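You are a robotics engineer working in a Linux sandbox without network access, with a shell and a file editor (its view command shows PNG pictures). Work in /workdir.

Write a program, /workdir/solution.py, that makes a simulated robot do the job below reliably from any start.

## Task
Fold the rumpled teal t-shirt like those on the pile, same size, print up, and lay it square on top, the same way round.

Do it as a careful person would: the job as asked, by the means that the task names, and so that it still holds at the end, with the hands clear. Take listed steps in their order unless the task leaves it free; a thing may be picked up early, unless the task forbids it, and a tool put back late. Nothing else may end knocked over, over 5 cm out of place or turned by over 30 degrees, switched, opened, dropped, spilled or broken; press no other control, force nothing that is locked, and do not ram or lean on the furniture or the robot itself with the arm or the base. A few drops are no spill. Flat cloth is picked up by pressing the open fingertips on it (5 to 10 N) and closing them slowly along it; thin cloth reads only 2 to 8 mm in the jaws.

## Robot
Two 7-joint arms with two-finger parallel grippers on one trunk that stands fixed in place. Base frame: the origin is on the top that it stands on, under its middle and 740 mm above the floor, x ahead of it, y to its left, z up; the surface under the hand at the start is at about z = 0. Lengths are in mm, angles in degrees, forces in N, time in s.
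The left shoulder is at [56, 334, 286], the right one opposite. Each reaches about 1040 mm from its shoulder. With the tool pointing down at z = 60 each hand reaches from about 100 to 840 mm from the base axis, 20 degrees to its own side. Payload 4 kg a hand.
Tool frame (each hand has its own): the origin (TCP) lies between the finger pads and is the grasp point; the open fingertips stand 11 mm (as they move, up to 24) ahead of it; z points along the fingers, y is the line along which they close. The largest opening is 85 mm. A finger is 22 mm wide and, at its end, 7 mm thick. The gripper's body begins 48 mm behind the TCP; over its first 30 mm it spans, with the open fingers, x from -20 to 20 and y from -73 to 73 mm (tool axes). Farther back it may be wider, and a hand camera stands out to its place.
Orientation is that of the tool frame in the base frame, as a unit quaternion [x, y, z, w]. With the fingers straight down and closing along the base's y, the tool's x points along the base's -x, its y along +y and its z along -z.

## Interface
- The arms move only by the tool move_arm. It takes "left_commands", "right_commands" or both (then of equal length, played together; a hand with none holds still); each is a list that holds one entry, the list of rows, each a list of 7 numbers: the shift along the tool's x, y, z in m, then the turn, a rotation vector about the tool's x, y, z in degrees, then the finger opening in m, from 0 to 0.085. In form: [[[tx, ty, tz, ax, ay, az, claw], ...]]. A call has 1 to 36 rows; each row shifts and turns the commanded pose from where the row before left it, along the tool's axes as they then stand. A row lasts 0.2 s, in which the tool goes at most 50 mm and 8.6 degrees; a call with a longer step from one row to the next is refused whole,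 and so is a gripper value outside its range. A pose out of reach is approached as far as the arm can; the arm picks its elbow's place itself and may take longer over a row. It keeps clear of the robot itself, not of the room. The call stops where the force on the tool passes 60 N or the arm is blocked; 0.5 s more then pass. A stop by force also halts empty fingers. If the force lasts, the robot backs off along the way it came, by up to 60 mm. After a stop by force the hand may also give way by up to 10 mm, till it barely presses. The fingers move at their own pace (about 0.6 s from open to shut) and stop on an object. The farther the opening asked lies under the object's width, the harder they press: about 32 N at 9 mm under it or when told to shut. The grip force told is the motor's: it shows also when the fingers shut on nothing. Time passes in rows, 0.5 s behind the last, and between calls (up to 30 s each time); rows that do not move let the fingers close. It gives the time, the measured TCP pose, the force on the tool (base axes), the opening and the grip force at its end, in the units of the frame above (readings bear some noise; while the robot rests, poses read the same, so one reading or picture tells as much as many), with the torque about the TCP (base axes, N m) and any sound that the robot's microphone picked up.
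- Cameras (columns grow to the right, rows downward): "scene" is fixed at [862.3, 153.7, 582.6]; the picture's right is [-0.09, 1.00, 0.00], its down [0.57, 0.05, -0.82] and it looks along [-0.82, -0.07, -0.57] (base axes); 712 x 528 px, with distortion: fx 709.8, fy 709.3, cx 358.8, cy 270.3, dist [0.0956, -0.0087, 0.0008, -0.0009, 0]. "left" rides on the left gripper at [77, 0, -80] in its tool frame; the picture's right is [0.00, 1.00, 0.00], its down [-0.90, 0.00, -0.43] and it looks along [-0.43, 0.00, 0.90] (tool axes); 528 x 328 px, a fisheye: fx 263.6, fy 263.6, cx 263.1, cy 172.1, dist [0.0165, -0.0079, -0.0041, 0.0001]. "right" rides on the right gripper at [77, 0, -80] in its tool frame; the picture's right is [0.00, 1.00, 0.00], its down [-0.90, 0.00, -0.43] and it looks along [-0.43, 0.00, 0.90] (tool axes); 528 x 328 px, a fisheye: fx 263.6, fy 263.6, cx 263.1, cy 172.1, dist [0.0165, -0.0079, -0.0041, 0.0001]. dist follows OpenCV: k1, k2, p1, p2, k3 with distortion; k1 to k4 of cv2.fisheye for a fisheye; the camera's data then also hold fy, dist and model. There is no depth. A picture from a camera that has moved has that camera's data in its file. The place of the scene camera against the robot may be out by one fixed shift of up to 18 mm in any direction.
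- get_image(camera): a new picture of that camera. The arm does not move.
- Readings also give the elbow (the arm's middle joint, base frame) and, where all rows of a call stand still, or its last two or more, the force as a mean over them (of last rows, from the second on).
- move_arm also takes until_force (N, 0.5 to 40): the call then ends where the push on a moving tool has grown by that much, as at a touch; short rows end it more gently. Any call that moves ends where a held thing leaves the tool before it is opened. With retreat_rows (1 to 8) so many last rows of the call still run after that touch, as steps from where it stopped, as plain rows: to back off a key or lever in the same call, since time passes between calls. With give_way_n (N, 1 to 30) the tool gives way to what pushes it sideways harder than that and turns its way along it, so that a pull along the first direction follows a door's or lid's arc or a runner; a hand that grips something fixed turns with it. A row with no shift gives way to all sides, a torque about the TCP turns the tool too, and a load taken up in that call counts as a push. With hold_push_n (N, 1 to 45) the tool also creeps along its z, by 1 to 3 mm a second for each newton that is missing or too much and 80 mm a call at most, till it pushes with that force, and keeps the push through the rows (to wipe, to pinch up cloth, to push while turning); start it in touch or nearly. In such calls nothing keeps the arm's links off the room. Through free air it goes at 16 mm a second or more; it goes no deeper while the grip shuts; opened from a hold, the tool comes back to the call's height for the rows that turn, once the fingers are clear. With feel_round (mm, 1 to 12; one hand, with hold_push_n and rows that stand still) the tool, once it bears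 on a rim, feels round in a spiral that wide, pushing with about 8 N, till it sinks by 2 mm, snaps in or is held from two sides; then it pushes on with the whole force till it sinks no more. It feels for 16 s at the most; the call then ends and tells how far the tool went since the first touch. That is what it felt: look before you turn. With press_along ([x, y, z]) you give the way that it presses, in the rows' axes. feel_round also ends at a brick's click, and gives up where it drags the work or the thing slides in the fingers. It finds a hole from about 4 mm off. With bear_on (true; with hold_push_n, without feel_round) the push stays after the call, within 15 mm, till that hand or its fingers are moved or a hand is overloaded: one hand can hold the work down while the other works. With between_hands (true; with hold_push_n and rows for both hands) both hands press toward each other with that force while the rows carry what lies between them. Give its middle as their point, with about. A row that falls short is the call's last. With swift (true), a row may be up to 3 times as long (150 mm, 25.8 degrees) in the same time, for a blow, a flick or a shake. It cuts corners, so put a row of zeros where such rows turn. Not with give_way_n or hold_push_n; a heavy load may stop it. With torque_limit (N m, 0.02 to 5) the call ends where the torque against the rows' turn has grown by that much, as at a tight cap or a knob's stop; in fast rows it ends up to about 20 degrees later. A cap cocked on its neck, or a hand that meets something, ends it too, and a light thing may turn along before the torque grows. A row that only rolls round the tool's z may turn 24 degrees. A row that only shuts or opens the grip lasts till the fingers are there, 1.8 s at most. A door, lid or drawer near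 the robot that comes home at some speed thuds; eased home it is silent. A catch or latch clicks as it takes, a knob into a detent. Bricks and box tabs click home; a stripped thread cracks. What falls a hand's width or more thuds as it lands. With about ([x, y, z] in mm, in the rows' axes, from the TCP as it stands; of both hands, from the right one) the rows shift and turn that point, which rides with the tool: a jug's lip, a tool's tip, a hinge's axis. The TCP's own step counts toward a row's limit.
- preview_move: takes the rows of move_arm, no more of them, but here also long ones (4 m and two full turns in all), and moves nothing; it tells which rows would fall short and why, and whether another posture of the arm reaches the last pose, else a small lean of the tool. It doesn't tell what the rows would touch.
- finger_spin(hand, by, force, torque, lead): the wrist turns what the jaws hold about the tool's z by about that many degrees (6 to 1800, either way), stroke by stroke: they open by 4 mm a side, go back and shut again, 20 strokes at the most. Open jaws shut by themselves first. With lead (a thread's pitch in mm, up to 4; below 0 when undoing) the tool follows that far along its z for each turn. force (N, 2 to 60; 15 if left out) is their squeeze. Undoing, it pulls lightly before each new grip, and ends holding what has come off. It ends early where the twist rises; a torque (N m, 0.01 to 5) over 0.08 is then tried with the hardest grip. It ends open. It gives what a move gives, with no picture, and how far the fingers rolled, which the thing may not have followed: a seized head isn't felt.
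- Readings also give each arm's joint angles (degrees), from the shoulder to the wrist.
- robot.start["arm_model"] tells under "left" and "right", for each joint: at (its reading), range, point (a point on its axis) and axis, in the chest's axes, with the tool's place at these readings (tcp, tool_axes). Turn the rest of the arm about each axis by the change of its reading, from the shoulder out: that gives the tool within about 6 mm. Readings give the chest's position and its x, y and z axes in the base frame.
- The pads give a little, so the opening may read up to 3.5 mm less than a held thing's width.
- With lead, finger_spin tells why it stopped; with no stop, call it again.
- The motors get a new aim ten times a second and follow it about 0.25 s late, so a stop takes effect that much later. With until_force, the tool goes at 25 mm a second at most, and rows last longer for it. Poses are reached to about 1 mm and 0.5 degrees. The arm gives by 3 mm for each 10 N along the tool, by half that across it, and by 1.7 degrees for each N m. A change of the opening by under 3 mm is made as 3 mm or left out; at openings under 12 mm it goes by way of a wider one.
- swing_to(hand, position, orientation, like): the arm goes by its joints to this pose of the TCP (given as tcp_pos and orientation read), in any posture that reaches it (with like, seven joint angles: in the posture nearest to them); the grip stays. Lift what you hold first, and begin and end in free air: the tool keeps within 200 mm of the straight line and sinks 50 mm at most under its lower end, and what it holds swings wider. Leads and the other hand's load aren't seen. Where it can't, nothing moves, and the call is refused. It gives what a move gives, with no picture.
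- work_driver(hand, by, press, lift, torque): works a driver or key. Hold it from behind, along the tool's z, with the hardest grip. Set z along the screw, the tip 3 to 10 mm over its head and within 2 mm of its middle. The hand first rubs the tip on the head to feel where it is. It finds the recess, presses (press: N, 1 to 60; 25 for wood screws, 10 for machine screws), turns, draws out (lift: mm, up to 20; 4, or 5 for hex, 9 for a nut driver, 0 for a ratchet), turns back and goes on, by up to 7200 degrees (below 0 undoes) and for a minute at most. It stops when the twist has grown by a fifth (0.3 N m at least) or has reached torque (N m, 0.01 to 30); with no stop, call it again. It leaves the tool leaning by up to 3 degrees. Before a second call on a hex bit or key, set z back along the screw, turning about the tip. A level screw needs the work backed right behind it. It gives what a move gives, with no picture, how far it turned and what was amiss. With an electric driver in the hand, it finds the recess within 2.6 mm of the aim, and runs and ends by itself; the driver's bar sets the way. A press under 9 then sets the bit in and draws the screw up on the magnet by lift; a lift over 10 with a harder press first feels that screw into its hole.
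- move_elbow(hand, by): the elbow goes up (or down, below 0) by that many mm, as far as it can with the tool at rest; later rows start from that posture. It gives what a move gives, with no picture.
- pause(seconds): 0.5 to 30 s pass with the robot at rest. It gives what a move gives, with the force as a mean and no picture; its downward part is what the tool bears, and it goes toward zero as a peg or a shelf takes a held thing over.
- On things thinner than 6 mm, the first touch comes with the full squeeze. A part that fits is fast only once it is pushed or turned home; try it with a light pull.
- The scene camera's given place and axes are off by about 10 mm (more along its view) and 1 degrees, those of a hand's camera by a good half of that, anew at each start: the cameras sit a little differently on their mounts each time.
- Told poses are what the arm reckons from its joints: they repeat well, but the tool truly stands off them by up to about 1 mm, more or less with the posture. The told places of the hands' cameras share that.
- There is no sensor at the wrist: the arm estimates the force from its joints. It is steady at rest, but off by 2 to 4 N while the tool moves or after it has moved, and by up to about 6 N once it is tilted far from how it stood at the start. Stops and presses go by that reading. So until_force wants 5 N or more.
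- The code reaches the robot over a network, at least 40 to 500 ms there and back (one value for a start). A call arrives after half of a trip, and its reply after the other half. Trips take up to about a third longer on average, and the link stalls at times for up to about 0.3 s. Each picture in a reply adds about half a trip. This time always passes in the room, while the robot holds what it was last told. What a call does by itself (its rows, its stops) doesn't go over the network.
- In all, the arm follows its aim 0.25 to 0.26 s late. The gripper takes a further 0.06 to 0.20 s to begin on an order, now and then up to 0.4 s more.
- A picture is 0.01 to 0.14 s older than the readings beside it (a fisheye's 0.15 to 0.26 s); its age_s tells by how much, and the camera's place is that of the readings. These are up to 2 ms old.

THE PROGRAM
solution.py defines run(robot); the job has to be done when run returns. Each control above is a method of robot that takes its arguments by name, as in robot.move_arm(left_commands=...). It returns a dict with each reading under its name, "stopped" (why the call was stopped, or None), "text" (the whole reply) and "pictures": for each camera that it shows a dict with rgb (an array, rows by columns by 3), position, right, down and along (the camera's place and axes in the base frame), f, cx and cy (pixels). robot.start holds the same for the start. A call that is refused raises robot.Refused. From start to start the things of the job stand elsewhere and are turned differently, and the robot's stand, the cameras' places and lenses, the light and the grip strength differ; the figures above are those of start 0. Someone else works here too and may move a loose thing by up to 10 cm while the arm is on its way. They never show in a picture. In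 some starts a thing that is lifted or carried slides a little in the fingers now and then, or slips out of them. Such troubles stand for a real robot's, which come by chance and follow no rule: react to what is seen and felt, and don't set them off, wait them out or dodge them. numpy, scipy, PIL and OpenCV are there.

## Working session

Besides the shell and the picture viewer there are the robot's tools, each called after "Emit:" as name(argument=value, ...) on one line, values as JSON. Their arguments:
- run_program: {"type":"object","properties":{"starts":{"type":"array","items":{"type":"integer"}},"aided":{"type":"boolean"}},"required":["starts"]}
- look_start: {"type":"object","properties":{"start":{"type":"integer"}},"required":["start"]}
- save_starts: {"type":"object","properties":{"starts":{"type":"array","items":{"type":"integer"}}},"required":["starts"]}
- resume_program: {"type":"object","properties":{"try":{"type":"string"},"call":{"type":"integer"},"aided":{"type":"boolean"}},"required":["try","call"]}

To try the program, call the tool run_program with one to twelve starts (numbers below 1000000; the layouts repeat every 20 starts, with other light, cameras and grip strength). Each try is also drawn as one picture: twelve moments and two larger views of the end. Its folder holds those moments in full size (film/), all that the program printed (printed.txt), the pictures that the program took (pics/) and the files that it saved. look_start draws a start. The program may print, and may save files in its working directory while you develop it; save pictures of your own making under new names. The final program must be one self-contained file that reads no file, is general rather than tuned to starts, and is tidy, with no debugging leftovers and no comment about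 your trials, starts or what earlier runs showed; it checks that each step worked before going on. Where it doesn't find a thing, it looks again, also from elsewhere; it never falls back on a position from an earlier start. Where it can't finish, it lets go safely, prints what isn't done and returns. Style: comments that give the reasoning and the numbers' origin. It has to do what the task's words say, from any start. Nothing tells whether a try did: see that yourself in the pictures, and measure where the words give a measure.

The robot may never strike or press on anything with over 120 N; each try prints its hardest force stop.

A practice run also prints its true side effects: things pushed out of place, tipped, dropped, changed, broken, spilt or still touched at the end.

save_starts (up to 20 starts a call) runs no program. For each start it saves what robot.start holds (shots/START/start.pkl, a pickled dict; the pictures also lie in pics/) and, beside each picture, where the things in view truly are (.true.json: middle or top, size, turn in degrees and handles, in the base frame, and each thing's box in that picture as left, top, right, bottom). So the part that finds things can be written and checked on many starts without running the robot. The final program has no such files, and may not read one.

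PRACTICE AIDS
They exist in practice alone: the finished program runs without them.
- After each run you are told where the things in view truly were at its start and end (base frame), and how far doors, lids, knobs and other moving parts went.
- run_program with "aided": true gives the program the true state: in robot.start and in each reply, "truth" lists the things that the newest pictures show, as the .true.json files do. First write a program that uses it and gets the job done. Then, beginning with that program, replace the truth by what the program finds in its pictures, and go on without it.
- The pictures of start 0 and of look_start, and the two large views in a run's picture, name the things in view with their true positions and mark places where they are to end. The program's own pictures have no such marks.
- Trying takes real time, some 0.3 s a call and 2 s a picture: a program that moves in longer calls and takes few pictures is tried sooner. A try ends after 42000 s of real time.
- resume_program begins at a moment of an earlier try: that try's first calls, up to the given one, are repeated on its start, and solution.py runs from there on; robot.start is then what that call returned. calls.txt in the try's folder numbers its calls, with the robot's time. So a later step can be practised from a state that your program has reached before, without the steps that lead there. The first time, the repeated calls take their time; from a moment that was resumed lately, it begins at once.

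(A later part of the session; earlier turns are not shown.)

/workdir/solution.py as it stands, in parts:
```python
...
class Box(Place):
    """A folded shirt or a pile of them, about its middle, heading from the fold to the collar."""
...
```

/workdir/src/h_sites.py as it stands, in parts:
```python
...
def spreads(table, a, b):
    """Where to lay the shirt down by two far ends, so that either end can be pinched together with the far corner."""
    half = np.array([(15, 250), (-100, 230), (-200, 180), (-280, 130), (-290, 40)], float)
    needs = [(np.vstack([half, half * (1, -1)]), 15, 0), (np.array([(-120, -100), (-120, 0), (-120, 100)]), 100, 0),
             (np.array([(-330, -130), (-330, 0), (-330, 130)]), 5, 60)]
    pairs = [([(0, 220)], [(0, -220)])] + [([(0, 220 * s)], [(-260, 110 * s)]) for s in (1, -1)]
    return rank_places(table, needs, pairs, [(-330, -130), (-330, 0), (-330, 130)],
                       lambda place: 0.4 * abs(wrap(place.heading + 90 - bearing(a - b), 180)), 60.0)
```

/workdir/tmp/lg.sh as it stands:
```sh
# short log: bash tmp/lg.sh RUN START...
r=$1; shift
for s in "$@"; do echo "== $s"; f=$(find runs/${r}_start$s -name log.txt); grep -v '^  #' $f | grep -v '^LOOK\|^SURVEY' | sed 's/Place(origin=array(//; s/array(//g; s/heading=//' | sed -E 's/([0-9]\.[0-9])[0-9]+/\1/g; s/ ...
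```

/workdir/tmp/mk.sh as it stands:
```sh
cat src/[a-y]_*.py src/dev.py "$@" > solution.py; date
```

```bash
cat /tmp/bash_jobs.1000/b87d5aeeb567/stdout; tail -5 /tmp/bash_jobs.1000/b87d5aeeb567/stderr
```

```text
0 | 5 353 [ 396. -272.] 126 5 | 5 181 [108. -32.] 336 4 | spread 11 lane 14 t 45
1 | 5 818 [444. -16.] 150 14 | 5 617 [412. 240.] 222 8 | spread 287 lane 28 t 76
2 | 3 471 [ 332. -416.] 102 14 | 3 369 [124. -64.] 324 4 | spread 55 lane 31 t 82
3 | 5 344 [ 460. -128.] 144 5 | 5 217 [460. 144.] 216 5 | spread 92 lane 15 t 62
4 | 5 209 [108.  32.] 18 6 | 5 46 [444. 224.] 228 2 | spread 31 lane 15 t 69
5 | 5 646 [ 156. -208.] 66 8 | 5 523 [204. 176.] 282 9 | spread 181 lane 19 t 74
6 | 5 504 [ 220. -144.] 78 7 | 5 313 [444. 176.] 216 6 | spread 156 lane 19 t 67
7 | 5 116 [140.  32.] 24 4 | 5 91 [460. 240.] 228 3 | spread 17 lane 14 t 57
8 | 5 268 [108.  32.] 30 5 | 5 176 [444. 240.] 222 5 | spread 31 lane 19 t 74
9 | 5 303 [108.  16.] 30 4 | 5 197 [444. 240.] 222 4 | spread 41 lane 19 t 60
10 | 5 204 [108.  16.] 24 5 | 5 151 [460. 192.] 222 3 | spread 17 lane 15 t 53
11 | 5 215 [140.  32.] 36 4 | 5 194 [444. 240.] 222 5 | spread 22 lane 17 t 67
12 | 5 107 [172.  32.] 30 4 | 5 74 [460. 240.] 228 3 | spread 10 lane 15 t 59
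13 | 5 427 [ 300. -432.] 96 20 | 3 388 [124. -96.] 330 11 | spread 18 lane 34 t 87
14 | 5 498 [ 204. -128.] 66 12 | 5 336 [396. 240.] 228 5 | spread 83 lane 23 t 73
15 | 0 | 0 | spread 173 lane 34 t 83
16 | 5 483 [ 220. -144.] 78 6 | 5 371 [444. 176.] 216 7 | spread 100 lane 24 t 55
17 | 5 153 [ 460. -224.] 132 2 | 5 59 [172.  16.] 330 1 | spread 4 lane 17 t 62
18 | 0 | 0 | spread 26 lane 17 t 43
19 | 5 103 [204. -16.] 42 3 | 5 115 [460. 240.] 228 3 | spread 17 lane 15 t 54

real	11m21.609s
user	21m51.803s
sys	0m1.418s
```

View /workdir/tmp/a.png

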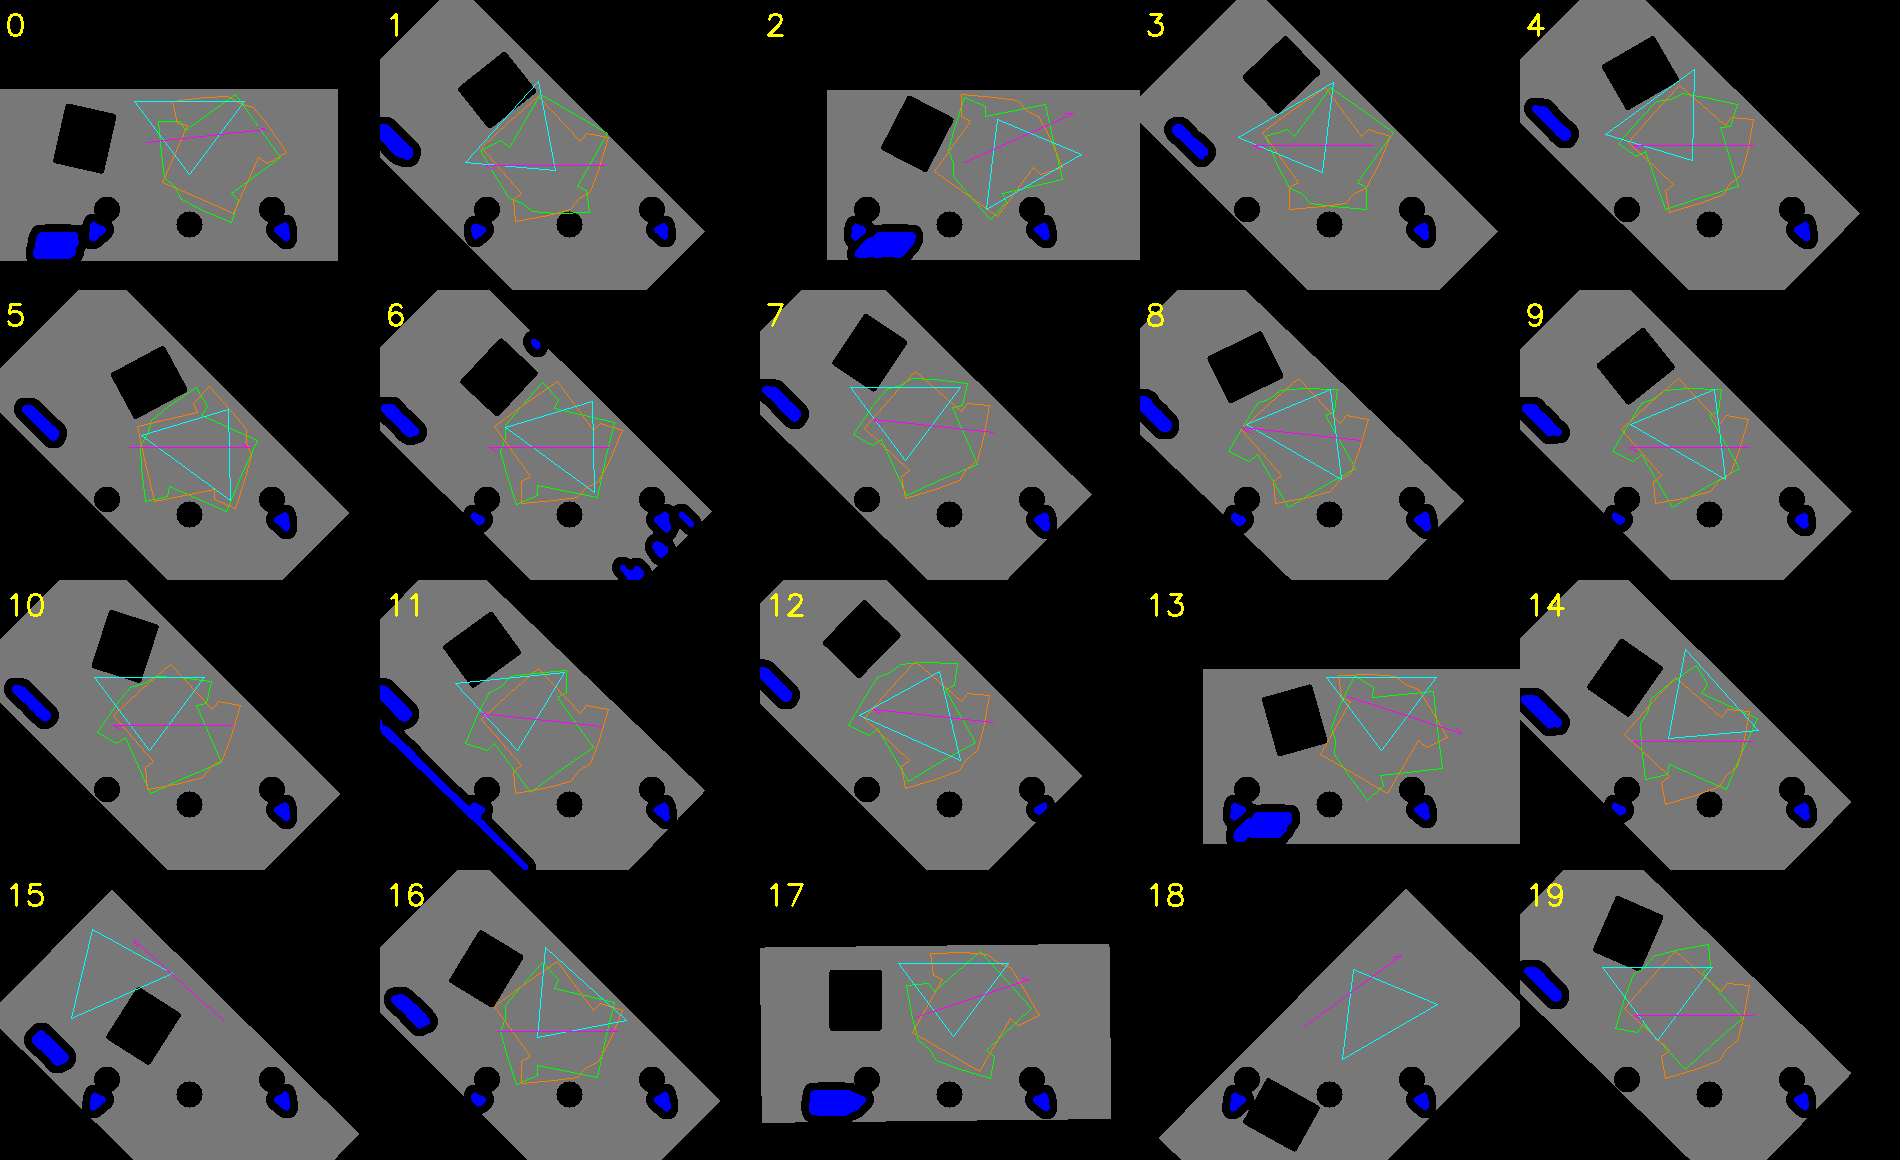

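```bash
cd /workdir && sed -i 's/half = np.array(\[(15, 250), (-100, 230)/half = np.array([(15, 0), (15, 80), (15, 165), (15, 250), (-100, 230)/' src/h_sites.py && cat > tmp/sm.sh <<'EOF'
# one line per look: bash tmp/sm.sh RUN START...
r=$1; shift
W=230 bash /workdir/tmp/lg.sh $r "$@" | sed -E 's/^fit ([0-9]+) .*stray ([0-9]+) missing ([0-9]+) (.*) (True|False) area ([0-9]*)[0-9]{3} len ([0-9]+)[.0-9]* ridges ?(.*)/fit \1 s\2 m\3 \4 \5 A\6 L\7 R\8/; s/^fit ([0-9]{3}) s[0-9]+ m[0-9]{5} .* (True|False) (A[0-9]+ L[0-9]+) R$/f\1 \3/; s/^HANDLE ([a-z_]*) call ([0-9]*) .*/>\1@\2/; s/^fold (-?1) ([0-9]+) .*stray/fold \2 s/; s/packet Box.*length=/packet /; s/, /,/g; s/ +/ /g; s/ REFUSED swing_to.*/refused/' | tr '\n' ' ' | sed 's/ ==/\n==/g'; echo
EOF
bash tmp/mk.sh dev/hook.py; python3 -m pyflakes solution.py 2>/dev/null | head
```

```text
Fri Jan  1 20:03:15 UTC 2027
```

Emit:
run_program(starts=[0,1,2,3,5,6,8,9,10,13,14,16], aided=true)

```text
start 0: the program ran to its end; ended at 602 s after 178 calls; force stops 0; side effects: none; picture: runs/015_start0/film.png
truly, at the start (base frame, mm): toddler t-shirt middle [400.0, 119.0, 26.0], its own corners (two of the hem, then the upper outer ends) [[383.0, 126.0, 1.0], [413.0, 67.0, 1.0], [432.0, 29.0, 5.0], [339.0, 196.0, 1.0]], the middle of its top edge [393.0, 4.0, 1.0], 24% lying open; folded toddler t-shirt middle [341.0, 417.0, 52.0], turned 77.0 degrees; folded toddler t-shirt middle [332.0, 427.0, 31.0], turned 78.0 degrees; folded toddler t-shirt middle [337.0, 419.0, 10.0], turned 76.0 degrees
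truly, at the end (base frame, mm): toddler t-shirt middle [298.0, -134.0, 3.0], its own corners (two of the hem, then the upper outer ends) [[555.0, -236.0, 3.0], [303.0, -391.0, 5.0], [40.0, -189.0, 14.0], [439.0, 89.0, 3.0]], the middle of its top edge [185.0, 27.0, 2.0], 97% lying open; size sign middle [-50.0, 520.0, 45.0], turned 90.0 degrees

start 1: the program ran to its end; ended at 1202 s after 353 calls; force stops 0; side effects: none; picture: runs/015_start1/film.png
truly, at the start (base frame, mm): toddler t-shirt middle [292.0, 15.0, 26.0], its own corners (two of the hem, then the upper outer ends) [[279.0, 29.0, 1.0], [283.0, -38.0, 1.0], [287.0, -80.0, 5.0], [267.0, 110.0, 1.0]], the middle of its top edge [240.0, -88.0, 1.0], 24% lying open; folded toddler t-shirt middle [536.0, 292.0, 52.0], turned 37.0 degrees; folded toddler t-shirt middle [535.0, 305.0, 31.0], turned 38.0 degrees; folded toddler t-shirt middle [536.0, 298.0, 10.0], turned 36.0 degrees; size sign middle [332.0, 686.0, 45.0], turned 45.0 degrees
truly, at the end (base frame, mm): toddler t-shirt middle [243.0, 108.0, 17.0], its own corners (two of the hem, then the upper outer ends) [[248.0, 323.0, 5.0], [304.0, 87.0, 10.0], [200.0, 1.0, 1.0], [192.0, 58.0, 21.0]], the middle of its top edge [205.0, -48.0, 17.0], 32% lying open; size sign middle [332.0, 686.0, 45.0], turned 45.0 degrees

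start 2: the program ran to its end; ended at 1497 s after 496 calls; force stops 0; side effects: none; picture: runs/015_start2/film.png
truly, at the start (base frame, mm): toddler t-shirt middle [371.0, -247.0, 26.0], its own corners (two of the hem, then the upper outer ends) [[352.0, -249.0, 1.0], [407.0, -287.0, 1.0], [442.0, -310.0, 5.0], [280.0, -209.0, 1.0]], the middle of its top edge [420.0, -352.0, 1.0], 24% lying open; folded toddler t-shirt middle [364.0, 133.0, 52.0], turned 62.0 degrees; folded toddler t-shirt middle [358.0, 135.0, 31.0], turned 63.0 degrees; folded toddler t-shirt middle [361.0, 128.0, 10.0], turned 60.0 degrees
truly, at the end (base frame, mm): toddler t-shirt middle [363.0, 131.0, 75.0], its own corners (two of the hem, then the upper outer ends) [[255.0, 132.0, 75.0], [314.0, 216.0, 74.0], [316.0, 90.0, 83.0], [343.0, 188.0, 71.0]], the middle of its top edge [281.0, 166.0, 80.0], 26% lying open

start 3: the program ran to its end; ended at 882 s after 284 calls; force stops 0; side effects: none; picture: runs/015_start3/film.png
truly, at the start (base frame, mm): toddler t-shirt middle [290.0, -35.0, 26.0], its own corners (two of the hem, then the upper outer ends) [[286.0, -17.0, 1.0], [257.0, -77.0, 1.0], [240.0, -116.0, 5.0], [313.0, 61.0, 1.0]], the middle of its top edge [195.0, -100.0, 1.0], 23% lying open; folded toddler t-shirt middle [600.0, 193.0, 52.0], turned 43.0 degrees; folded toddler t-shirt middle [594.0, 203.0, 31.0], turned 45.0 degrees; folded toddler t-shirt middle [596.0, 196.0, 10.0], turned 42.0 degrees
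truly, at the end (base frame, mm): toddler t-shirt middle [628.0, 182.0, 82.0], its own corners (two of the hem, then the upper outer ends) [[519.0, 229.0, 73.0], [563.0, 271.0, 83.0], [658.0, 171.0, 111.0], [615.0, 228.0, 71.0]], the middle of its top edge [655.0, 265.0, 76.0], 26% lying open; size sign middle [332.0, 545.0, 45.0], turned 45.0 degrees

start 5: the program ran to its end; ended at 619 s after 191 calls; force stops 0; side effects: none; picture: runs/015_start5/film.png
truly, at the start (base frame, mm): toddler t-shirt middle [349.0, -6.0, 26.0], its own corners (two of the hem, then the upper outer ends) [[341.0, 11.0, 1.0], [327.0, -54.0, 1.0], [318.0, -95.0, 5.0], [351.0, 93.0, 1.0]], the middle of its top edge [271.0, -90.0, 1.0], 24% lying open; folded toddler t-shirt middle [531.0, 169.0, 52.0], turned 27.0 degrees; folded toddler t-shirt middle [531.0, 180.0, 31.0], turned 28.0 degrees; folded toddler t-shirt middle [528.0, 170.0, 10.0], turned 26.0 degrees
truly, at the end (base frame, mm): toddler t-shirt middle [537.0, 175.0, 77.0], its own corners (two of the hem, then the upper outer ends) [[451.0, 222.0, 76.0], [516.0, 266.0, 81.0], [485.0, 160.0, 82.0], [554.0, 228.0, 73.0]], the middle of its top edge [478.0, 244.0, 69.0], 25% lying open; size sign middle [367.0, 580.0, 45.0], turned 45.0 degrees

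start 6: the program ran to its end; ended at 999 s after 280 calls; force stops 0; side effects: none; picture: runs/015_start6/film.png
truly, at the start (base frame, mm): toddler t-shirt middle [340.0, -6.0, 26.0], its own corners (two of the hem, then the upper outer ends) [[339.0, 13.0, 1.0], [301.0, -42.0, 1.0], [278.0, -77.0, 5.0], [378.0, 86.0, 1.0]], the middle of its top edge [237.0, -55.0, 1.0], 24% lying open; folded toddler t-shirt middle [545.0, 284.0, 52.0], turned 46.0 degrees; folded toddler t-shirt middle [536.0, 293.0, 31.0], turned 48.0 degrees; folded toddler t-shirt middle [540.0, 285.0, 10.0], turned 45.0 degrees; size sign middle [367.0, 651.0, 45.0], turned 45.0 degrees
truly, at the end (base frame, mm): toddler t-shirt middle [297.0, 68.0, 4.0], its own corners (two of the hem, then the upper outer ends) [[390.0, 320.0, 6.0], [545.0, 58.0, 5.0], [363.0, -186.0, 4.0], [66.0, 200.0, 7.0]], the middle of its top edge [157.0, -39.0, 2.0], 92% lying open; size sign middle [367.0, 651.0, 45.0], turned 45.0 degrees

start 8: the program ran to its end; ended at 1537 s after 469 calls; force stops 0; side effects: none; picture: runs/015_start8/film.png
truly, at the start (base frame, mm): toddler t-shirt middle [344.0, 97.0, 26.0], its own corners (two of the hem, then the upper outer ends) [[340.0, 116.0, 1.0], [311.0, 55.0, 1.0], [294.0, 17.0, 5.0], [368.0, 193.0, 1.0]], the middle of its top edge [250.0, 32.0, 1.0], 24% lying open; folded toddler t-shirt middle [590.0, 339.0, 52.0], turned 26.0 degrees; folded toddler t-shirt middle [590.0, 350.0, 31.0], turned 27.0 degrees; folded toddler t-shirt middle [586.0, 340.0, 10.0], turned 24.0 degrees
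truly, at the end (base frame, mm): toddler t-shirt middle [275.0, 124.0, 5.0], its own corners (two of the hem, then the upper outer ends) [[362.0, 357.0, 6.0], [479.0, 237.0, 7.0], [183.0, 58.0, 12.0], [62.0, 204.0, 10.0]], the middle of its top edge [151.0, -35.0, 2.0], 76% lying open; size sign middle [403.0, 686.0, 45.0], turned 45.0 degrees

start 9: the program ran to its end; ended at 1802 s after 589 calls; force stops 0; side effects: none; picture: runs/015_start9/film.png
truly, at the start (base frame, mm): toddler t-shirt middle [284.0, 31.0, 26.0], its own corners (two of the hem, then the upper outer ends) [[278.0, 49.0, 1.0], [255.0, -14.0, 1.0], [242.0, -54.0, 5.0], [298.0, 129.0, 1.0]], the middle of its top edge [196.0, -43.0, 1.0], 24% lying open; folded toddler t-shirt middle [590.0, 300.0, 52.0], turned 39.0 degrees; folded toddler t-shirt middle [587.0, 311.0, 31.0], turned 40.0 degrees; folded toddler t-shirt middle [589.0, 304.0, 10.0], turned 38.0 degrees
truly, at the end (base frame, mm): toddler t-shirt middle [593.0, 297.0, 75.0], its own corners (two of the hem, then the upper outer ends) [[496.0, 350.0, 84.0], [570.0, 384.0, 72.0], [538.0, 271.0, 81.0], [599.0, 345.0, 75.0]], the middle of its top edge [530.0, 364.0, 87.0], 23% lying open; size sign middle [367.0, 651.0, 45.0], turned 45.0 degrees

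start 10: the program ran to its end; ended at 881 s after 301 calls; force stops 0; side effects: none; picture: runs/015_start10/film.png
truly, at the start (base frame, mm): toddler t-shirt middle [394.0, -32.0, 26.0], its own corners (two of the hem, then the upper outer ends) [[385.0, -15.0, 1.0], [371.0, -80.0, 1.0], [363.0, -122.0, 5.0], [394.0, 67.0, 1.0]], the middle of its top edge [317.0, -117.0, 1.0], 24% lying open; folded toddler t-shirt middle [631.0, 258.0, 52.0], turned 71.0 degrees; folded toddler t-shirt middle [625.0, 266.0, 31.0], turned 72.0 degrees; folded toddler t-shirt middle [629.0, 259.0, 10.0], turned 70.0 degrees
truly, at the end (base frame, mm): toddler t-shirt middle [338.0, 68.0, 3.0], its own corners (two of the hem, then the upper outer ends) [[390.0, 336.0, 2.0], [593.0, 126.0, 8.0], [426.0, -193.0, 3.0], [93.0, 175.0, 9.0]], the middle of its top edge [197.0, -63.0, 2.0], 99% lying open; size sign middle [403.0, 615.0, 45.0], turned 45.0 degrees

start 13: the program ran to its end; ended at 1486 s after 505 calls; force stops 0; side effects: none; picture: runs/015_start13/film.png
truly, at the start (base frame, mm): toddler t-shirt middle [401.0, -206.0, 26.0], its own corners (two of the hem, then the upper outer ends) [[384.0, -197.0, 1.0], [410.0, -259.0, 1.0], [427.0, -298.0, 5.0], [346.0, -124.0, 1.0]], the middle of its top edge [385.0, -320.0, 1.0], 24% lying open; folded toddler t-shirt middle [334.0, 139.0, 52.0], turned 105.0 degrees; folded toddler t-shirt middle [323.0, 136.0, 31.0], turned 106.0 degrees; folded toddler t-shirt middle [330.0, 131.0, 10.0], turned 103.0 degrees
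truly, at the end (base frame, mm): toddler t-shirt middle [278.0, -195.0, 5.0], its own corners (two of the hem, then the upper outer ends) [[18.0, -205.0, 7.0], [206.0, 47.0, 11.0], [447.0, -24.0, 8.0], [232.0, -431.0, 16.0]], the middle of its top edge [399.0, -238.0, 17.0], 81% lying open

start 14: the program ran to its end; ended at 705 s after 226 calls; force stops 0; side effects: none; picture: runs/015_start14/film.png
truly, at the start (base frame, mm): toddler t-shirt middle [329.0, 67.0, 26.0], its own corners (two of the hem, then the upper outer ends) [[329.0, 85.0, 1.0], [288.0, 33.0, 1.0], [263.0, -1.0, 5.0], [373.0, 155.0, 1.0]], the middle of its top edge [222.0, 23.0, 1.0], 24% lying open; folded toddler t-shirt middle [506.0, 341.0, 52.0], turned 55.0 degrees; folded toddler t-shirt middle [494.0, 346.0, 31.0], turned 56.0 degrees; folded toddler t-shirt middle [495.0, 338.0, 10.0], turned 53.0 degrees
truly, at the end (base frame, mm): toddler t-shirt middle [475.0, 267.0, 51.0], its own corners (two of the hem, then the upper outer ends) [[422.0, 364.0, 83.0], [461.0, 416.0, 80.0], [456.0, 194.0, 14.0], [421.0, 278.0, 5.0]], the middle of its top edge [408.0, 235.0, 2.0], 32% lying open; size sign middle [367.0, 651.0, 45.0], turned 45.0 degrees

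start 16: the program ran to its end; ended at 963 s after 279 calls; force stops 0; side effects: none; picture: runs/015_start16/film.png
truly, at the start (base frame, mm): toddler t-shirt middle [306.0, 25.0, 26.0], its own corners (two of the hem, then the upper outer ends) [[295.0, 41.0, 1.0], [289.0, -26.0, 1.0], [285.0, -68.0, 5.0], [296.0, 123.0, 1.0]], the middle of its top edge [238.0, -68.0, 1.0], 24% lying open; folded toddler t-shirt middle [502.0, 334.0, 52.0], turned 58.0 degrees; folded toddler t-shirt middle [490.0, 339.0, 31.0], turned 59.0 degrees; folded toddler t-shirt middle [492.0, 330.0, 10.0], turned 56.0 degrees
truly, at the end (base frame, mm): toddler t-shirt middle [502.0, 320.0, 75.0], its own corners (two of the hem, then the upper outer ends) [[392.0, 338.0, 75.0], [453.0, 410.0, 73.0], [466.0, 305.0, 75.0], [503.0, 369.0, 72.0]], the middle of its top edge [433.0, 375.0, 70.0], 26% lying open; size sign middle [332.0, 615.0, 45.0], turned 45.0 degrees
```

```bash
cd /workdir; wc -l src/*.py dev/hook.py; cat src/a_head.py src/b_body.py
```

```text
   88 src/a_head.py
  200 src/b_body.py
  163 src/c_views.py
  103 src/d_plan.py
   38 src/dev.py
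  135 src/e_shirt.py
  136 src/e_sight.py
   97 src/f_hands.py
  140 src/g_ways.py
   48 src/h_sites.py
  209 src/j_job.py
   34 dev/hook.py
 1391 total
"""Fold a rumpled t-shirt like those on the pile and lay it on top of them."""
import itertools
from dataclasses import dataclass, replace

import cv2
import numpy as np
from scipy import ndimage, optimize, spatial
from scipy.spatial.transform import Rotation

HANDS = ("left", "right")
SIDE = {"left": 1, "right": -1}
OTHER = {"left": "right", "right": "left"}
UP = np.array([0.0, 0.0, 1.0])


class Trouble(Exception):
    """A step did not come off."""


class Missed(Trouble):
    """A step did not begin: the cloth lies much as it did."""


def norm(v):
    return np.sqrt((np.asarray(v) ** 2).sum(-1))


def dot(a, b):
    return (a * b).sum(-1)


def unit(v):
    return v / np.maximum(norm(v), 1e-9)[..., None]


def toward(degrees):
    return np.stack([np.cos(np.radians(degrees)), np.sin(np.radians(degrees))], -1)


def bearing(v):
    return np.degrees(np.arctan2(v[..., 1], v[..., 0]))


def wrap(degrees, period=360.0):
    return (degrees + period / 2) % period - period / 2


def left_of(v):
    return np.stack([-v[..., 1], v[..., 0]], -1)


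def at(xy, z):
    xy = np.asarray(xy, float)[..., :2]
    return np.concatenate([xy, np.broadcast_to(z, xy.shape[:-1])[..., None]], -1)


def excess(v):
    return np.maximum(v, 0.0)


@dataclass
class Place:
    """A frame on the table: 'along' runs toward the heading, 'across' to the left of that."""
    origin: np.ndarray
    heading: float

    def world(self, points):
        points, way = np.asarray(points, float), toward(self.heading)
        return self.origin + points[..., :1] * way + points[..., 1:2] * left_of(way)

    def local(self, xy):
        offset, way = np.asarray(xy, float)[..., :2] - self.origin, toward(self.heading)
        return np.stack([dot(offset, way), dot(offset, left_of(way))], -1)


@dataclass
class Box(Place):
    """A folded shirt or a pile of them, about its middle, heading from the fold to the collar."""
    length: float
    width: float
    top: float

    def corners(self, margin=0.0):
        return self.world(np.array([(1, 1), (-1, 1), (-1, -1), (1, -1)]) * (self.length / 2 + margin, self.width / 2 + margin))

    def distance(self, xy):
        over = np.abs(self.local(xy)) - (self.length / 2, self.width / 2)
        return norm(excess(over)) + np.minimum(over.max(-1), 0)


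# ---------------------------------------------------------------- the robot's body

# From the arm model: where the arms stand, then shoulder height, upper arm, forearm, and wrist to TCP.
FOOT = {"left": np.array([60.0, 330.0]), "right": np.array([60.0, -330.0])}
SHOULDER_Z, UPPER_ARM, FOREARM, HAND = 286.0, 421.0, 314.0, 310.0
# Shut fingertips stand this far ahead of the TCP; they are 22 mm wide.
FINGERTIP, FINGER_HALF_WIDTH = 24.3, 11.0
# Balls (x, y, z in tool axes, radius) round fingers, knuckles, body, plug, camera, wrist module and wrist.
HULL = np.array([(0, 22, -8, 20), (0, -22, -8, 20), (0, 35, -60, 26), (0, -35, -60, 26), (0, 0, -110, 46),
                 (-42, 0, -122, 20), (77, 0, -85, 26), (50, 0, -165, 46), (0, 0, -175, 50), (0, 0, -240, 52), (0, 0, -310, 62)], float)
# Three more balls lie along the forearm, up to the elbow, and two along the upper arm.
RADII = np.concatenate([HULL[:, 3], [60, 62, 70, 65, 62]])
# The arms' columns and the mast between them: (place, radius, height).
POSTS = [(FOOT["left"], 52.0, 340.0), (FOOT["right"], 52.0, 340.0), (np.zeros(2), 52.0, 130.0), (np.zeros(2), 32.0, 2000.0)]


def tool_axes(heading, lean):
    """The tool's axes, as columns. heading: the side on which its camera rides; lean: the level
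    direction in which the fingers point, as long as their angle from the plumb line. Takes arrays."""
    angle = np.radians(norm(lean))
    z = at(np.radians(lean) * np.sinc(angle / np.pi)[..., None], -np.cos(angle))
    level = at(toward(heading), 0.0)
    x = level - (dot(level, z) / (1 - z[..., 2]))[..., None] * (z - UP)
    return np.stack([x, np.cross(z, x), z], -1)


@dataclass
class Pose:
    p: np.ndarray
    heading: float
    lean: np.ndarray
    gap: float

    def axes(self):
        return tool_axes(self.heading, self.lean)

    def posture(self, hand):
        return Posture(hand, self.p, self.heading, self.axes())

    def blend(self, other, s):
        return Pose(self.p + (other.p - self.p) * s, self.heading + (other.heading - self.heading) * s,
                    self.lean + (other.lean - self.lean) * s, self.gap + (other.gap - self.gap) * s)

    def moved(self, shift, gap=None):
        return replace(self, p=self.p + shift, gap=self.gap if gap is None else gap)


# An idle hand waits high up on its own side, or ahead of its column.
PARKED, AHEAD = ({h: Pose(at(FOOT[h] + 340 * toward(angle * SIDE[h]), 380.0), angle * SIDE[h], np.zeros(2), 85.0) for h in HANDS}
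                 for angle in (80.0, 10.0))


def tcp_for(tip, axes):
    """The TCP at which the shut fingertips are over the point tip, with their lower corner at its height."""
    return tip - FINGERTIP * axes[..., 2] + UP * FINGER_HALF_WIDTH * np.abs(axes[..., 2, :1])


class Posture:
    """How an arm stands, elbow up, with its tool in the given pose. Takes arrays."""

    def __init__(self, hand, p, heading, axes):
        self.hand = hand
        shoulder, fingers = at(FOOT[hand], SHOULDER_Z), axes[..., 2]
        wrist = p - HAND * fingers
        span = wrist - shoulder
        self.stretch, self.radius, azimuth = norm(span), norm(span[..., :2]), bearing(span)
        crook = np.arccos(np.clip((self.stretch ** 2 - UPPER_ARM ** 2 - FOREARM ** 2) / (2 * UPPER_ARM * FOREARM), -1, 1))
        tilt = np.arctan2(self.radius, span[..., 2]) - np.arctan2(FOREARM * np.sin(crook), UPPER_ARM + FOREARM * np.cos(crook))
        outward, sideways = toward(azimuth), at(toward(azimuth + 90), 0.0)
        elbow = shoulder + UPPER_ARM * at(outward * np.sin(tilt)[..., None], np.cos(tilt))
        forearm = unit(wrist - elbow)
        hinge = unit(np.cross(forearm, fingers))
        self.bend = np.degrees(np.arccos(np.clip(dot(forearm, fingers), -1, 1)))
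        self.twist = np.degrees(np.arctan2(dot(fingers, sideways), dot(fingers, np.cross(sideways, forearm))))
        roll = np.degrees(np.arctan2(dot(axes[..., 0], hinge), dot(axes[..., 0], np.cross(fingers, hinge))))
        # The heading counts whole turns, so that a way on which the last joint would wind up shows as such.
        self.roll = heading - azimuth + wrap(roll - heading + azimuth)
        self.plane = azimuth, np.degrees(tilt), np.degrees(crook)
        links = [wrist + (elbow - wrist) * s for s in (1 / 3, 2 / 3, 1)] + [shoulder + (elbow - shoulder) * s for s in (2 / 3, 1 / 3)]
        self.balls = np.concatenate([p[..., None, :] + HULL[:, :3] @ np.swapaxes(axes, -1, -2), np.stack(links, -2)], -2)

    def joints(self):
        (azimuth, tilt, crook), side = self.plane, SIDE[self.hand]
        return [float(q) for q in (-side * azimuth, tilt, 0, crook, side * self.twist, self.bend, -side * wrap(self.roll))]

    def faults(self, table):
        """By how many mm or degrees the pose breaks each of its limits. The elbow's range allows a stretch of
        244 to 735 mm, the wrist bends 117 degrees and rolls 175; a straight wrist, or one over the shoulder,
        makes other joints whirl. The margins allow for the elbow's wandering off the top."""
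        balls, hull = self.balls, len(HULL)
        overlaps = [RADII[2:] + 8 - balls[..., 2:, 2], RADII[2:] + 8 - table.over_pile(balls[..., 2:, :]), RADII + 25 - table.over_fixtures(balls)]
        for place, radius, height in POSTS:
            part = slice(hull) if place is FOOT[self.hand] else slice(None)
            gap = np.hypot(norm(balls[..., part, :2] - place), excess(balls[..., part, 2] - height + radius))
            overlaps.append(RADII[part] + radius + 12 - gap)
        limits = [262 - self.stretch, self.stretch - 718, 150 - self.radius, 18 - self.bend, 2 * (self.bend - 108),
                  np.abs(self.roll) - 152, np.abs(self.twist) - 70, norm(excess(np.concatenate(overlaps, -1)))]
        return excess(np.stack(limits, -1))

    def clash(self, other):
        """By how many mm the two arms come too near each other."""
        apart = np.sqrt(excess(dot(self.balls, self.balls)[..., :, None] + dot(other.balls, other.balls)[..., None, :]
                               - 2 * self.balls @ np.swapaxes(other.balls, -1, -2)))
        return np.sqrt((excess(RADII[:, None] + RADII + 12 - apart) ** 2).sum((-1, -2)))


class Arms:
    """Sends poses to the arms and keeps track of what each was last told."""

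    def __init__(self, robot):
        self.robot, self.now, self.aim = robot, robot.start, {}
        for h in HANDS:
            self.sync(h, min(85.0, self.width(h)))

    def width(self, h):
        return self.now[h + "_gripper_width"]

    def sync(self, h, gap):
        axes = Rotation.from_quat(self.now[h + "_orientation"]).as_matrix()
        lean = unit(axes[:2, 2]) * np.degrees(np.arccos(np.clip(-axes[2, 2], -1, 1)))
        upright = Rotation.from_rotvec([-lean[1], lean[0], 0], degrees=True).as_matrix() @ axes
        near = self.aim[h].heading if h in self.aim else 0.0
        self.aim[h] = Pose(np.array(self.now[h + "_tcp_pos"], float), near + wrap(bearing(upright[:, 0]) - near), lean, gap)

    def chains(self, ways, pace=47.0, turn=8.0):
        """The ways (hand: poses) cut into steps that fit a row, both hands in time."""
        chains = {h: [self.aim[h]] for h in ways}
        for keys in zip(*ways.values()):
            legs = [(chains[h], chains[h][-1], key) for h, key in zip(ways, keys)]
            count = int(np.ceil(max(max(norm(b.p - a.p) / pace, (abs(b.heading - a.heading) + norm(b.lean - a.lean)) / turn, 0.5)
                                    for _, a, b in legs)))
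            for chain, a, b in legs:
                chain += [a.blend(b, (i + 1) / count) for i in range(count)]
        return chains

    @staticmethod
    def rows(chains, first=0):
        def row(a, b):
            back = a.axes().T
            spin = Rotation.from_matrix(back @ b.axes()).as_rotvec(degrees=True)
            return [float(v) for v in (*(back @ (b.p - a.p) / 1000), *spin, np.clip(b.gap, 0, 85) / 1000)]
        return {h + "_commands": [[row(a, b) for a, b in zip(chain[first:first + 36], chain[first + 1:])]]
                for h, chain in chains.items()}

    def can_play(self, ways):
        reply = self.robot.preview_move(**self.rows(self.chains(ways, pace=1000.0, turn=60.0)))
        return "every row is in reach" in reply["text"]

    def play(self, ways, pace=47.0, pressing=False):
        """Go through the poses. False if the move was cut short."""
        chains = self.chains(ways, pace)
        count = len(next(iter(chains.values()))) - 1
        for first in range(0, count, 36):
            self.now = self.robot.move_arm(**self.rows(chains, first))
            short = bool(self.now["stopped"]) or "out of reach" in self.now["text"]
            for h, chain in chains.items():
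                self.aim[h] = chain[min(first + 36, count)]
                # A hand that presses stands off its aim, and the next rows count from the aim.
                if short or not pressing:
                    self.sync(h, self.aim[h].gap)
            if short:
                return False
        return True

    def touch_down(self, hands, depth):
        """Sink by so much at most, till a hand presses lightly."""
        self.now = self.robot.move_arm(**self.rows(self.chains({h: [self.aim[h].moved(-UP * depth)] for h in hands}, pace=1.5)), until_force=5.0)
        for h in hands:
            self.sync(h, self.aim[h].gap)

    def swing_one(self, h, pose):
        """Go to the pose by the joints, and with the elbow up. False if no way is found."""
        try:
            self.now = self.robot.swing_to(hand=h, position=pose.p.tolist(), like=pose.posture(h).joints(),
                                           orientation=Rotation.from_matrix(pose.axes()).as_quat().tolist())
        except self.robot.Refused:
            return False
        self.aim[h] = replace(pose, gap=self.aim[h].gap)
        self.sync(h, self.aim[h].gap)
        if self.now["stopped"] or norm(self.aim[h].p - pose.p) > 15:
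            raise Trouble(f"the {h} arm was stopped on its way")
        return True

    def swing(self, poses):
        """Take both hands to these poses, one after the other. False if no way is found."""
        # The hand whose goal is farther from the other arm goes first, and so makes way.
        order = sorted(HANDS, key=lambda h: -norm(poses[h].posture(h).balls[:, None] - self.aim[OTHER[h]].posture(OTHER[h]).balls).min())
        for hands in (order, order[::-1]):
            if all(self.swing_one(h, poses[h]) for h in hands):
                return True
        # A swing keeps near the straight line and wide of the other arm. So go round by the front, stop short, and close in by rows.
        short = {h: poses[h].moved(at(70 * unit(poses[h].p - poses[OTHER[h]].p), 40.0)) for h in HANDS}
        for hands in (order, order[::-1]):
            for h in hands:
                self.swing_one(h, AHEAD[h])
            if all(self.swing_one(h, short[h]) for h in hands):
                return self.play({h: [replace(poses[h], gap=self.aim[h].gap)] for h in HANDS})
        return False
```

```bash
cd /workdir; cat src/j_job.py
```

```text
# ---------------------------------------------------------------- the job

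class Job(Worker):
    def survey(self):
        """Look over the whole table, learn how the hand cameras sit, and find the pile and the shirt."""
        def poses(x, y, z, heading, lean):
            return {h: Pose(np.array([x, y * SIDE[h], z], float), heading * SIDE[h], toward(heading * SIDE[h]) * lean, 85.0) for h in HANDS}

        if not self.arms.swing(poses(400, 330, 480, 0, 22)):
            raise Trouble("the cameras can't be brought over the table")
        views = []
        # Ahead, inward, outward, then two low ones: near and far views together tell a camera's shift from its turn.
        for spot in [(420, 230, 560, -20, 22), (330, 230, 540, -95, 22), (340, 480, 520, 70, 25), (330, 230, 300, -30, 25), (260, 300, 330, 40, 10)]:
            views += self.photos(poses(*spot))
        for _ in range(2):
            calibrate(views, self.mounts, Grid((-200, -700), (900, 700), 2.0))
        self.table = Table(views)
        found = []
        for piece in self.table.pieces:
            top, agreement = print_level(views, piece.mean(0))
            box = folded_shirt(views, piece.mean(0), top)
            if box is not None and box.distance(piece.mean(0)) < 0:
                found.append((agreement, box))
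        if not found:
            raise Trouble("no pile of folded shirts in sight")
        self.table.mark(max(found, key=lambda entry: entry[0])[1])
        self.pattern = Pattern(self.table.pile)
        others = [piece for piece in self.table.pieces if self.table.pile.distance(piece.mean(0)) > 0]
        if not others:
            raise Trouble("no rumpled shirt in sight")
        self.where, self.sites = others[0].mean(0), {}

    def find(self, level=4.0):
        """Look at the shirt."""
        for _ in range(3):
            sight = Sight(self.look(self.where), Grid.round(self.where, 560, 2.0), level, self.table.pile)
            pieces = [piece for piece in sight.pieces(2500) if (self.table.room(sight.grid.xy[piece]) > -10).mean() > 0.3]
            if not pieces:
                continue
            cloth, aimed = Cloth(sight, pieces[0]), self.where
            self.where = cloth.middle
            if norm(cloth.middle - aimed) < 170:
                return cloth
        raise Trouble("the shirt is not to be seen")

    def begin(self, choices, tolerance=4.0):
        """The best plan for the choices that the arms can follow, with the hands at its beginning. None if there is none."""
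        return next(filter(self.ready, plan_moves(choices, self.table, tolerance)[:2]), None)

    def begin_at(self, places, choices, tries):
        """The same at the first of the places where there is one, and that place."""
        for _, place in itertools.islice(places, tries):
            plan = self.begin(choices(place))
            if plan:
                return plan, place
        return None, None

    def draw_out(self, cloth):
        """Hang the shirt by one corner and trail it out on the table. What hung lowest is a true corner of it, and now lies farthest back."""
        corners = [*cloth.ends()] + [cloth.outermost(toward(way)) for way in range(0, 360, 45)]
        if len(self.released):
            corners.sort(key=lambda corner: -norm(corner - self.released).min())
        for corner in corners:
            bite = cloth.bite(corner, self.misses)
            if self.table.room(bite[0] + 45 * toward(bite[1])) < 3:
                continue
            plan, lane = self.begin_at(lanes(self.table, cloth.middle), lambda lane: lay_grips(
                [bite], cloth.middle, [lane.origin], lane.heading, hang=510.0, drag=50.0, slack=20.0), 6)
            if plan:
                self.where = lane.world((-220, 0))
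                return self.handle(plan, gap=self.gap())
        raise Trouble("no end of the shirt is within reach")

    def gap(self):
        return 32.0 + 8 * min(self.misses, 2)

    def spread(self, cloth):
        """Lift the shirt by both ends and lay it down sideways: it then lies open but for one fold along that line."""
        bites = [cloth.bite(corner, self.misses) for corner in cloth.ends()]
        if min(self.table.room(pick + 45 * toward(out)) for pick, out in bites) < 3:
            return False
        half = min(norm(bites[0][0] - bites[1][0]), 450.0) / 2
        plan, place = self.begin_at(spreads(self.table, *cloth.ends()), lambda place: [
            choice for s in (1, -1) for choice in lay_grips(bites, cloth.middle, place.world([(0, s * half), (0, -s * half)]),
                                                            place.heading, hang=310.0, drag=35.0, slack=20.0)], 12)
        if plan:
            self.where = place.world((-130, 0))
            self.handle(plan, gap=self.gap(), wipe=0.0)
        return plan is not None

    def good_sites(self, side):
        """The sites at which all the folds can be done, best first."""
        found = []
        for cost, site in itertools.islice(flat_sites(self.table, self.pattern, side), 16):
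            key = (*site.origin, site.heading)
            if key not in self.sites:
                self.sites[key] = site_cost(site, self.table, self.pattern)
            if np.isfinite(self.sites[key]):
                found.append((cost + 6 * self.sites[key], site))
            if len(found) == 5:
                break
        return sorted(found, key=lambda entry: entry[0])

    def lay_flat(self, cloth, fit, side, to):
        """Lift the shirt by the sleeve and the hem of one side and trail it out where it is to be folded, with
        those corners on the side 'to' of it. If that is its other side, it has been turned over."""
        bites = [(pick, fit.place.heading + 90 * side) for pick in fit.side_picks(side)]
        if min(self.table.room(pick + 40 * toward(out)) for pick, out in bites) < 0:
            return False
        ends = self.pattern.side_picks(to) - (self.pattern.PULL, 0)
        plan, site = self.begin_at(self.good_sites(to), lambda site: lay_grips(
            bites, cloth.middle, site.world(ends), site.heading + 90 * to, hang=SLEEVE_TIP[1] + abs(ends[:, 1].mean()) + 10, drag=60.0), 5)
        if plan:
            self.where = site.world((LENGTH / 2, 0))
            self.handle(plan, gap=self.gap())
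        return plan is not None

    def smooth(self, fit, way):
        """Pull the ridges out of the flat shirt, by its shoulders (way 1) or its hem (-1)."""
        edges = [fit.end(across, way) for across in self.pattern.SHOULDERS]
        plan = self.begin(self.pattern.pull(fit.place, edges, way), 10.0)
        if plan:
            self.handle(plan)
        return plan is not None

    def open_up(self):
        """Work the shirt open till it lies flat and smooth, print down, where it can be folded."""
        pulls = 0
        for _ in range(16):
            cloth = self.find()
            fit = cloth.fit(OUTLINE)[0]
            print_up = len(cloth.ink) * cloth.grid.step ** 2 > 500
            misfits = {s: fit.side_misfits(s) for s in (1, -1)}
            whole = fit.stray < 2000 and fit.missing < 5000 and all(sleeve < 45 and hem < 22 for sleeve, hem in misfits.values())
            print('fit', round(fit.score), fit.place, 'stray', fit.stray, 'missing', fit.missing, np.round(list(misfits.values())).tolist(), print_up, 'area', cloth.area, 'len', norm(np.subtract(*cloth.ends())), 'ridges', fit.ridges() if fit.score > 900 else '')
            try:
                if whole and not print_up and pulls < 3:
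                    if fit.ridges() < (1500, 3500, 5000)[pulls] and np.isfinite(site_cost(fit.place, self.table, self.pattern, 8.0)):
                        return fit
                    if pulls < 2 and self.smooth(fit, (1, -1)[pulls]):
                        pulls += 1
                        continue
                pulls = 0
                # The corners that were last held may have a tuck in them, which a pinch there would keep.
                sides = sorted((s for s in misfits if fit.score > 330 and misfits[s].max() < 52),
                               key=lambda s: misfits[s].sum() + 40 * np.all(norm(fit.side_picks(s)[:, None] - self.released).min(1, initial=999) < 50))
                if any(self.lay_flat(cloth, fit, s, s * turn) for turn in ((-1, 1) if print_up else (1, -1)) for s in sides):
                    continue
                if len(self.released) != 1 or norm(np.subtract(*cloth.ends())) < 440 or not self.spread(cloth):
                    self.draw_out(cloth)
            except Trouble as trouble:
                print(trouble)
        raise Trouble("the shirt would not lie flat")

    def fold_over(self, choices, **how):
        plan = self.begin(choices, 14.0)
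        if plan is None:
            raise Trouble("the hands can't reach the next fold")
        self.handle(plan, **how)

    def fold_sides(self, fit):
        pattern, done = self.pattern, []
        for side in (1, -1):
            self.fold_over(pattern.side_fold(fit.place, side, fit.side_picks(side)))
            done.append(side)
            self.where = fit.place.world((LENGTH / 2, 0))
            fit = Fit(self.find(), pattern.outline(done), fit.place)
            print('fold', side, round(fit.score), fit.place, 'stray', fit.stray, 'missing', fit.missing)
            if fit.stray > 1500 or fit.missing > 4000:
                raise Trouble("a side fold is not straight")
        return fit

    def fold_hem(self, fit):
        """The hem goes up to the shoulders. Gives the packet."""
        pattern = self.pattern
        self.fold_over(pattern.hem_fold(fit.place, [fit.end(across, -1) for across in pattern.SPREAD]), gap=36.0, wipe=0.0, pin=True)
        self.where = fit.place.world((LENGTH - pattern.length / 2, 0))
        local = fit.place.local(self.find(10.0).edge)
        low, high = np.percentile(local, (4, 96), axis=0)
        packet = Box(fit.place.world((low + high) / 2), fit.place.heading, *(high - low), 20.0)
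        print('packet', packet, local.min(0), local.max(0), 'hem', pattern.hem)
        return packet

    def stack(self, place, packet):
        gap = LENGTH - self.pattern.clasp + 6
        self.fold_over(self.pattern.carry(place, packet, self.table.pile), gap=gap, wipe=30.0, pin=True, turn_back=True)
        self.final = self.look(self.table.pile.origin, 480.0)

    def do(self):
        self.survey()
        for _ in range(2):
            fit = self.open_up()
            try:
                fit = self.fold_sides(fit)
                return self.stack(fit.place, self.fold_hem(fit))
            except Trouble as trouble:
                print(trouble)
        raise Trouble("the shirt is not folded")


def run(robot):
    job = Job(robot)
    try:
        job.do()
    except Trouble as trouble:
        print("Not done:", trouble)
    job.arms.swing(PARKED)
```

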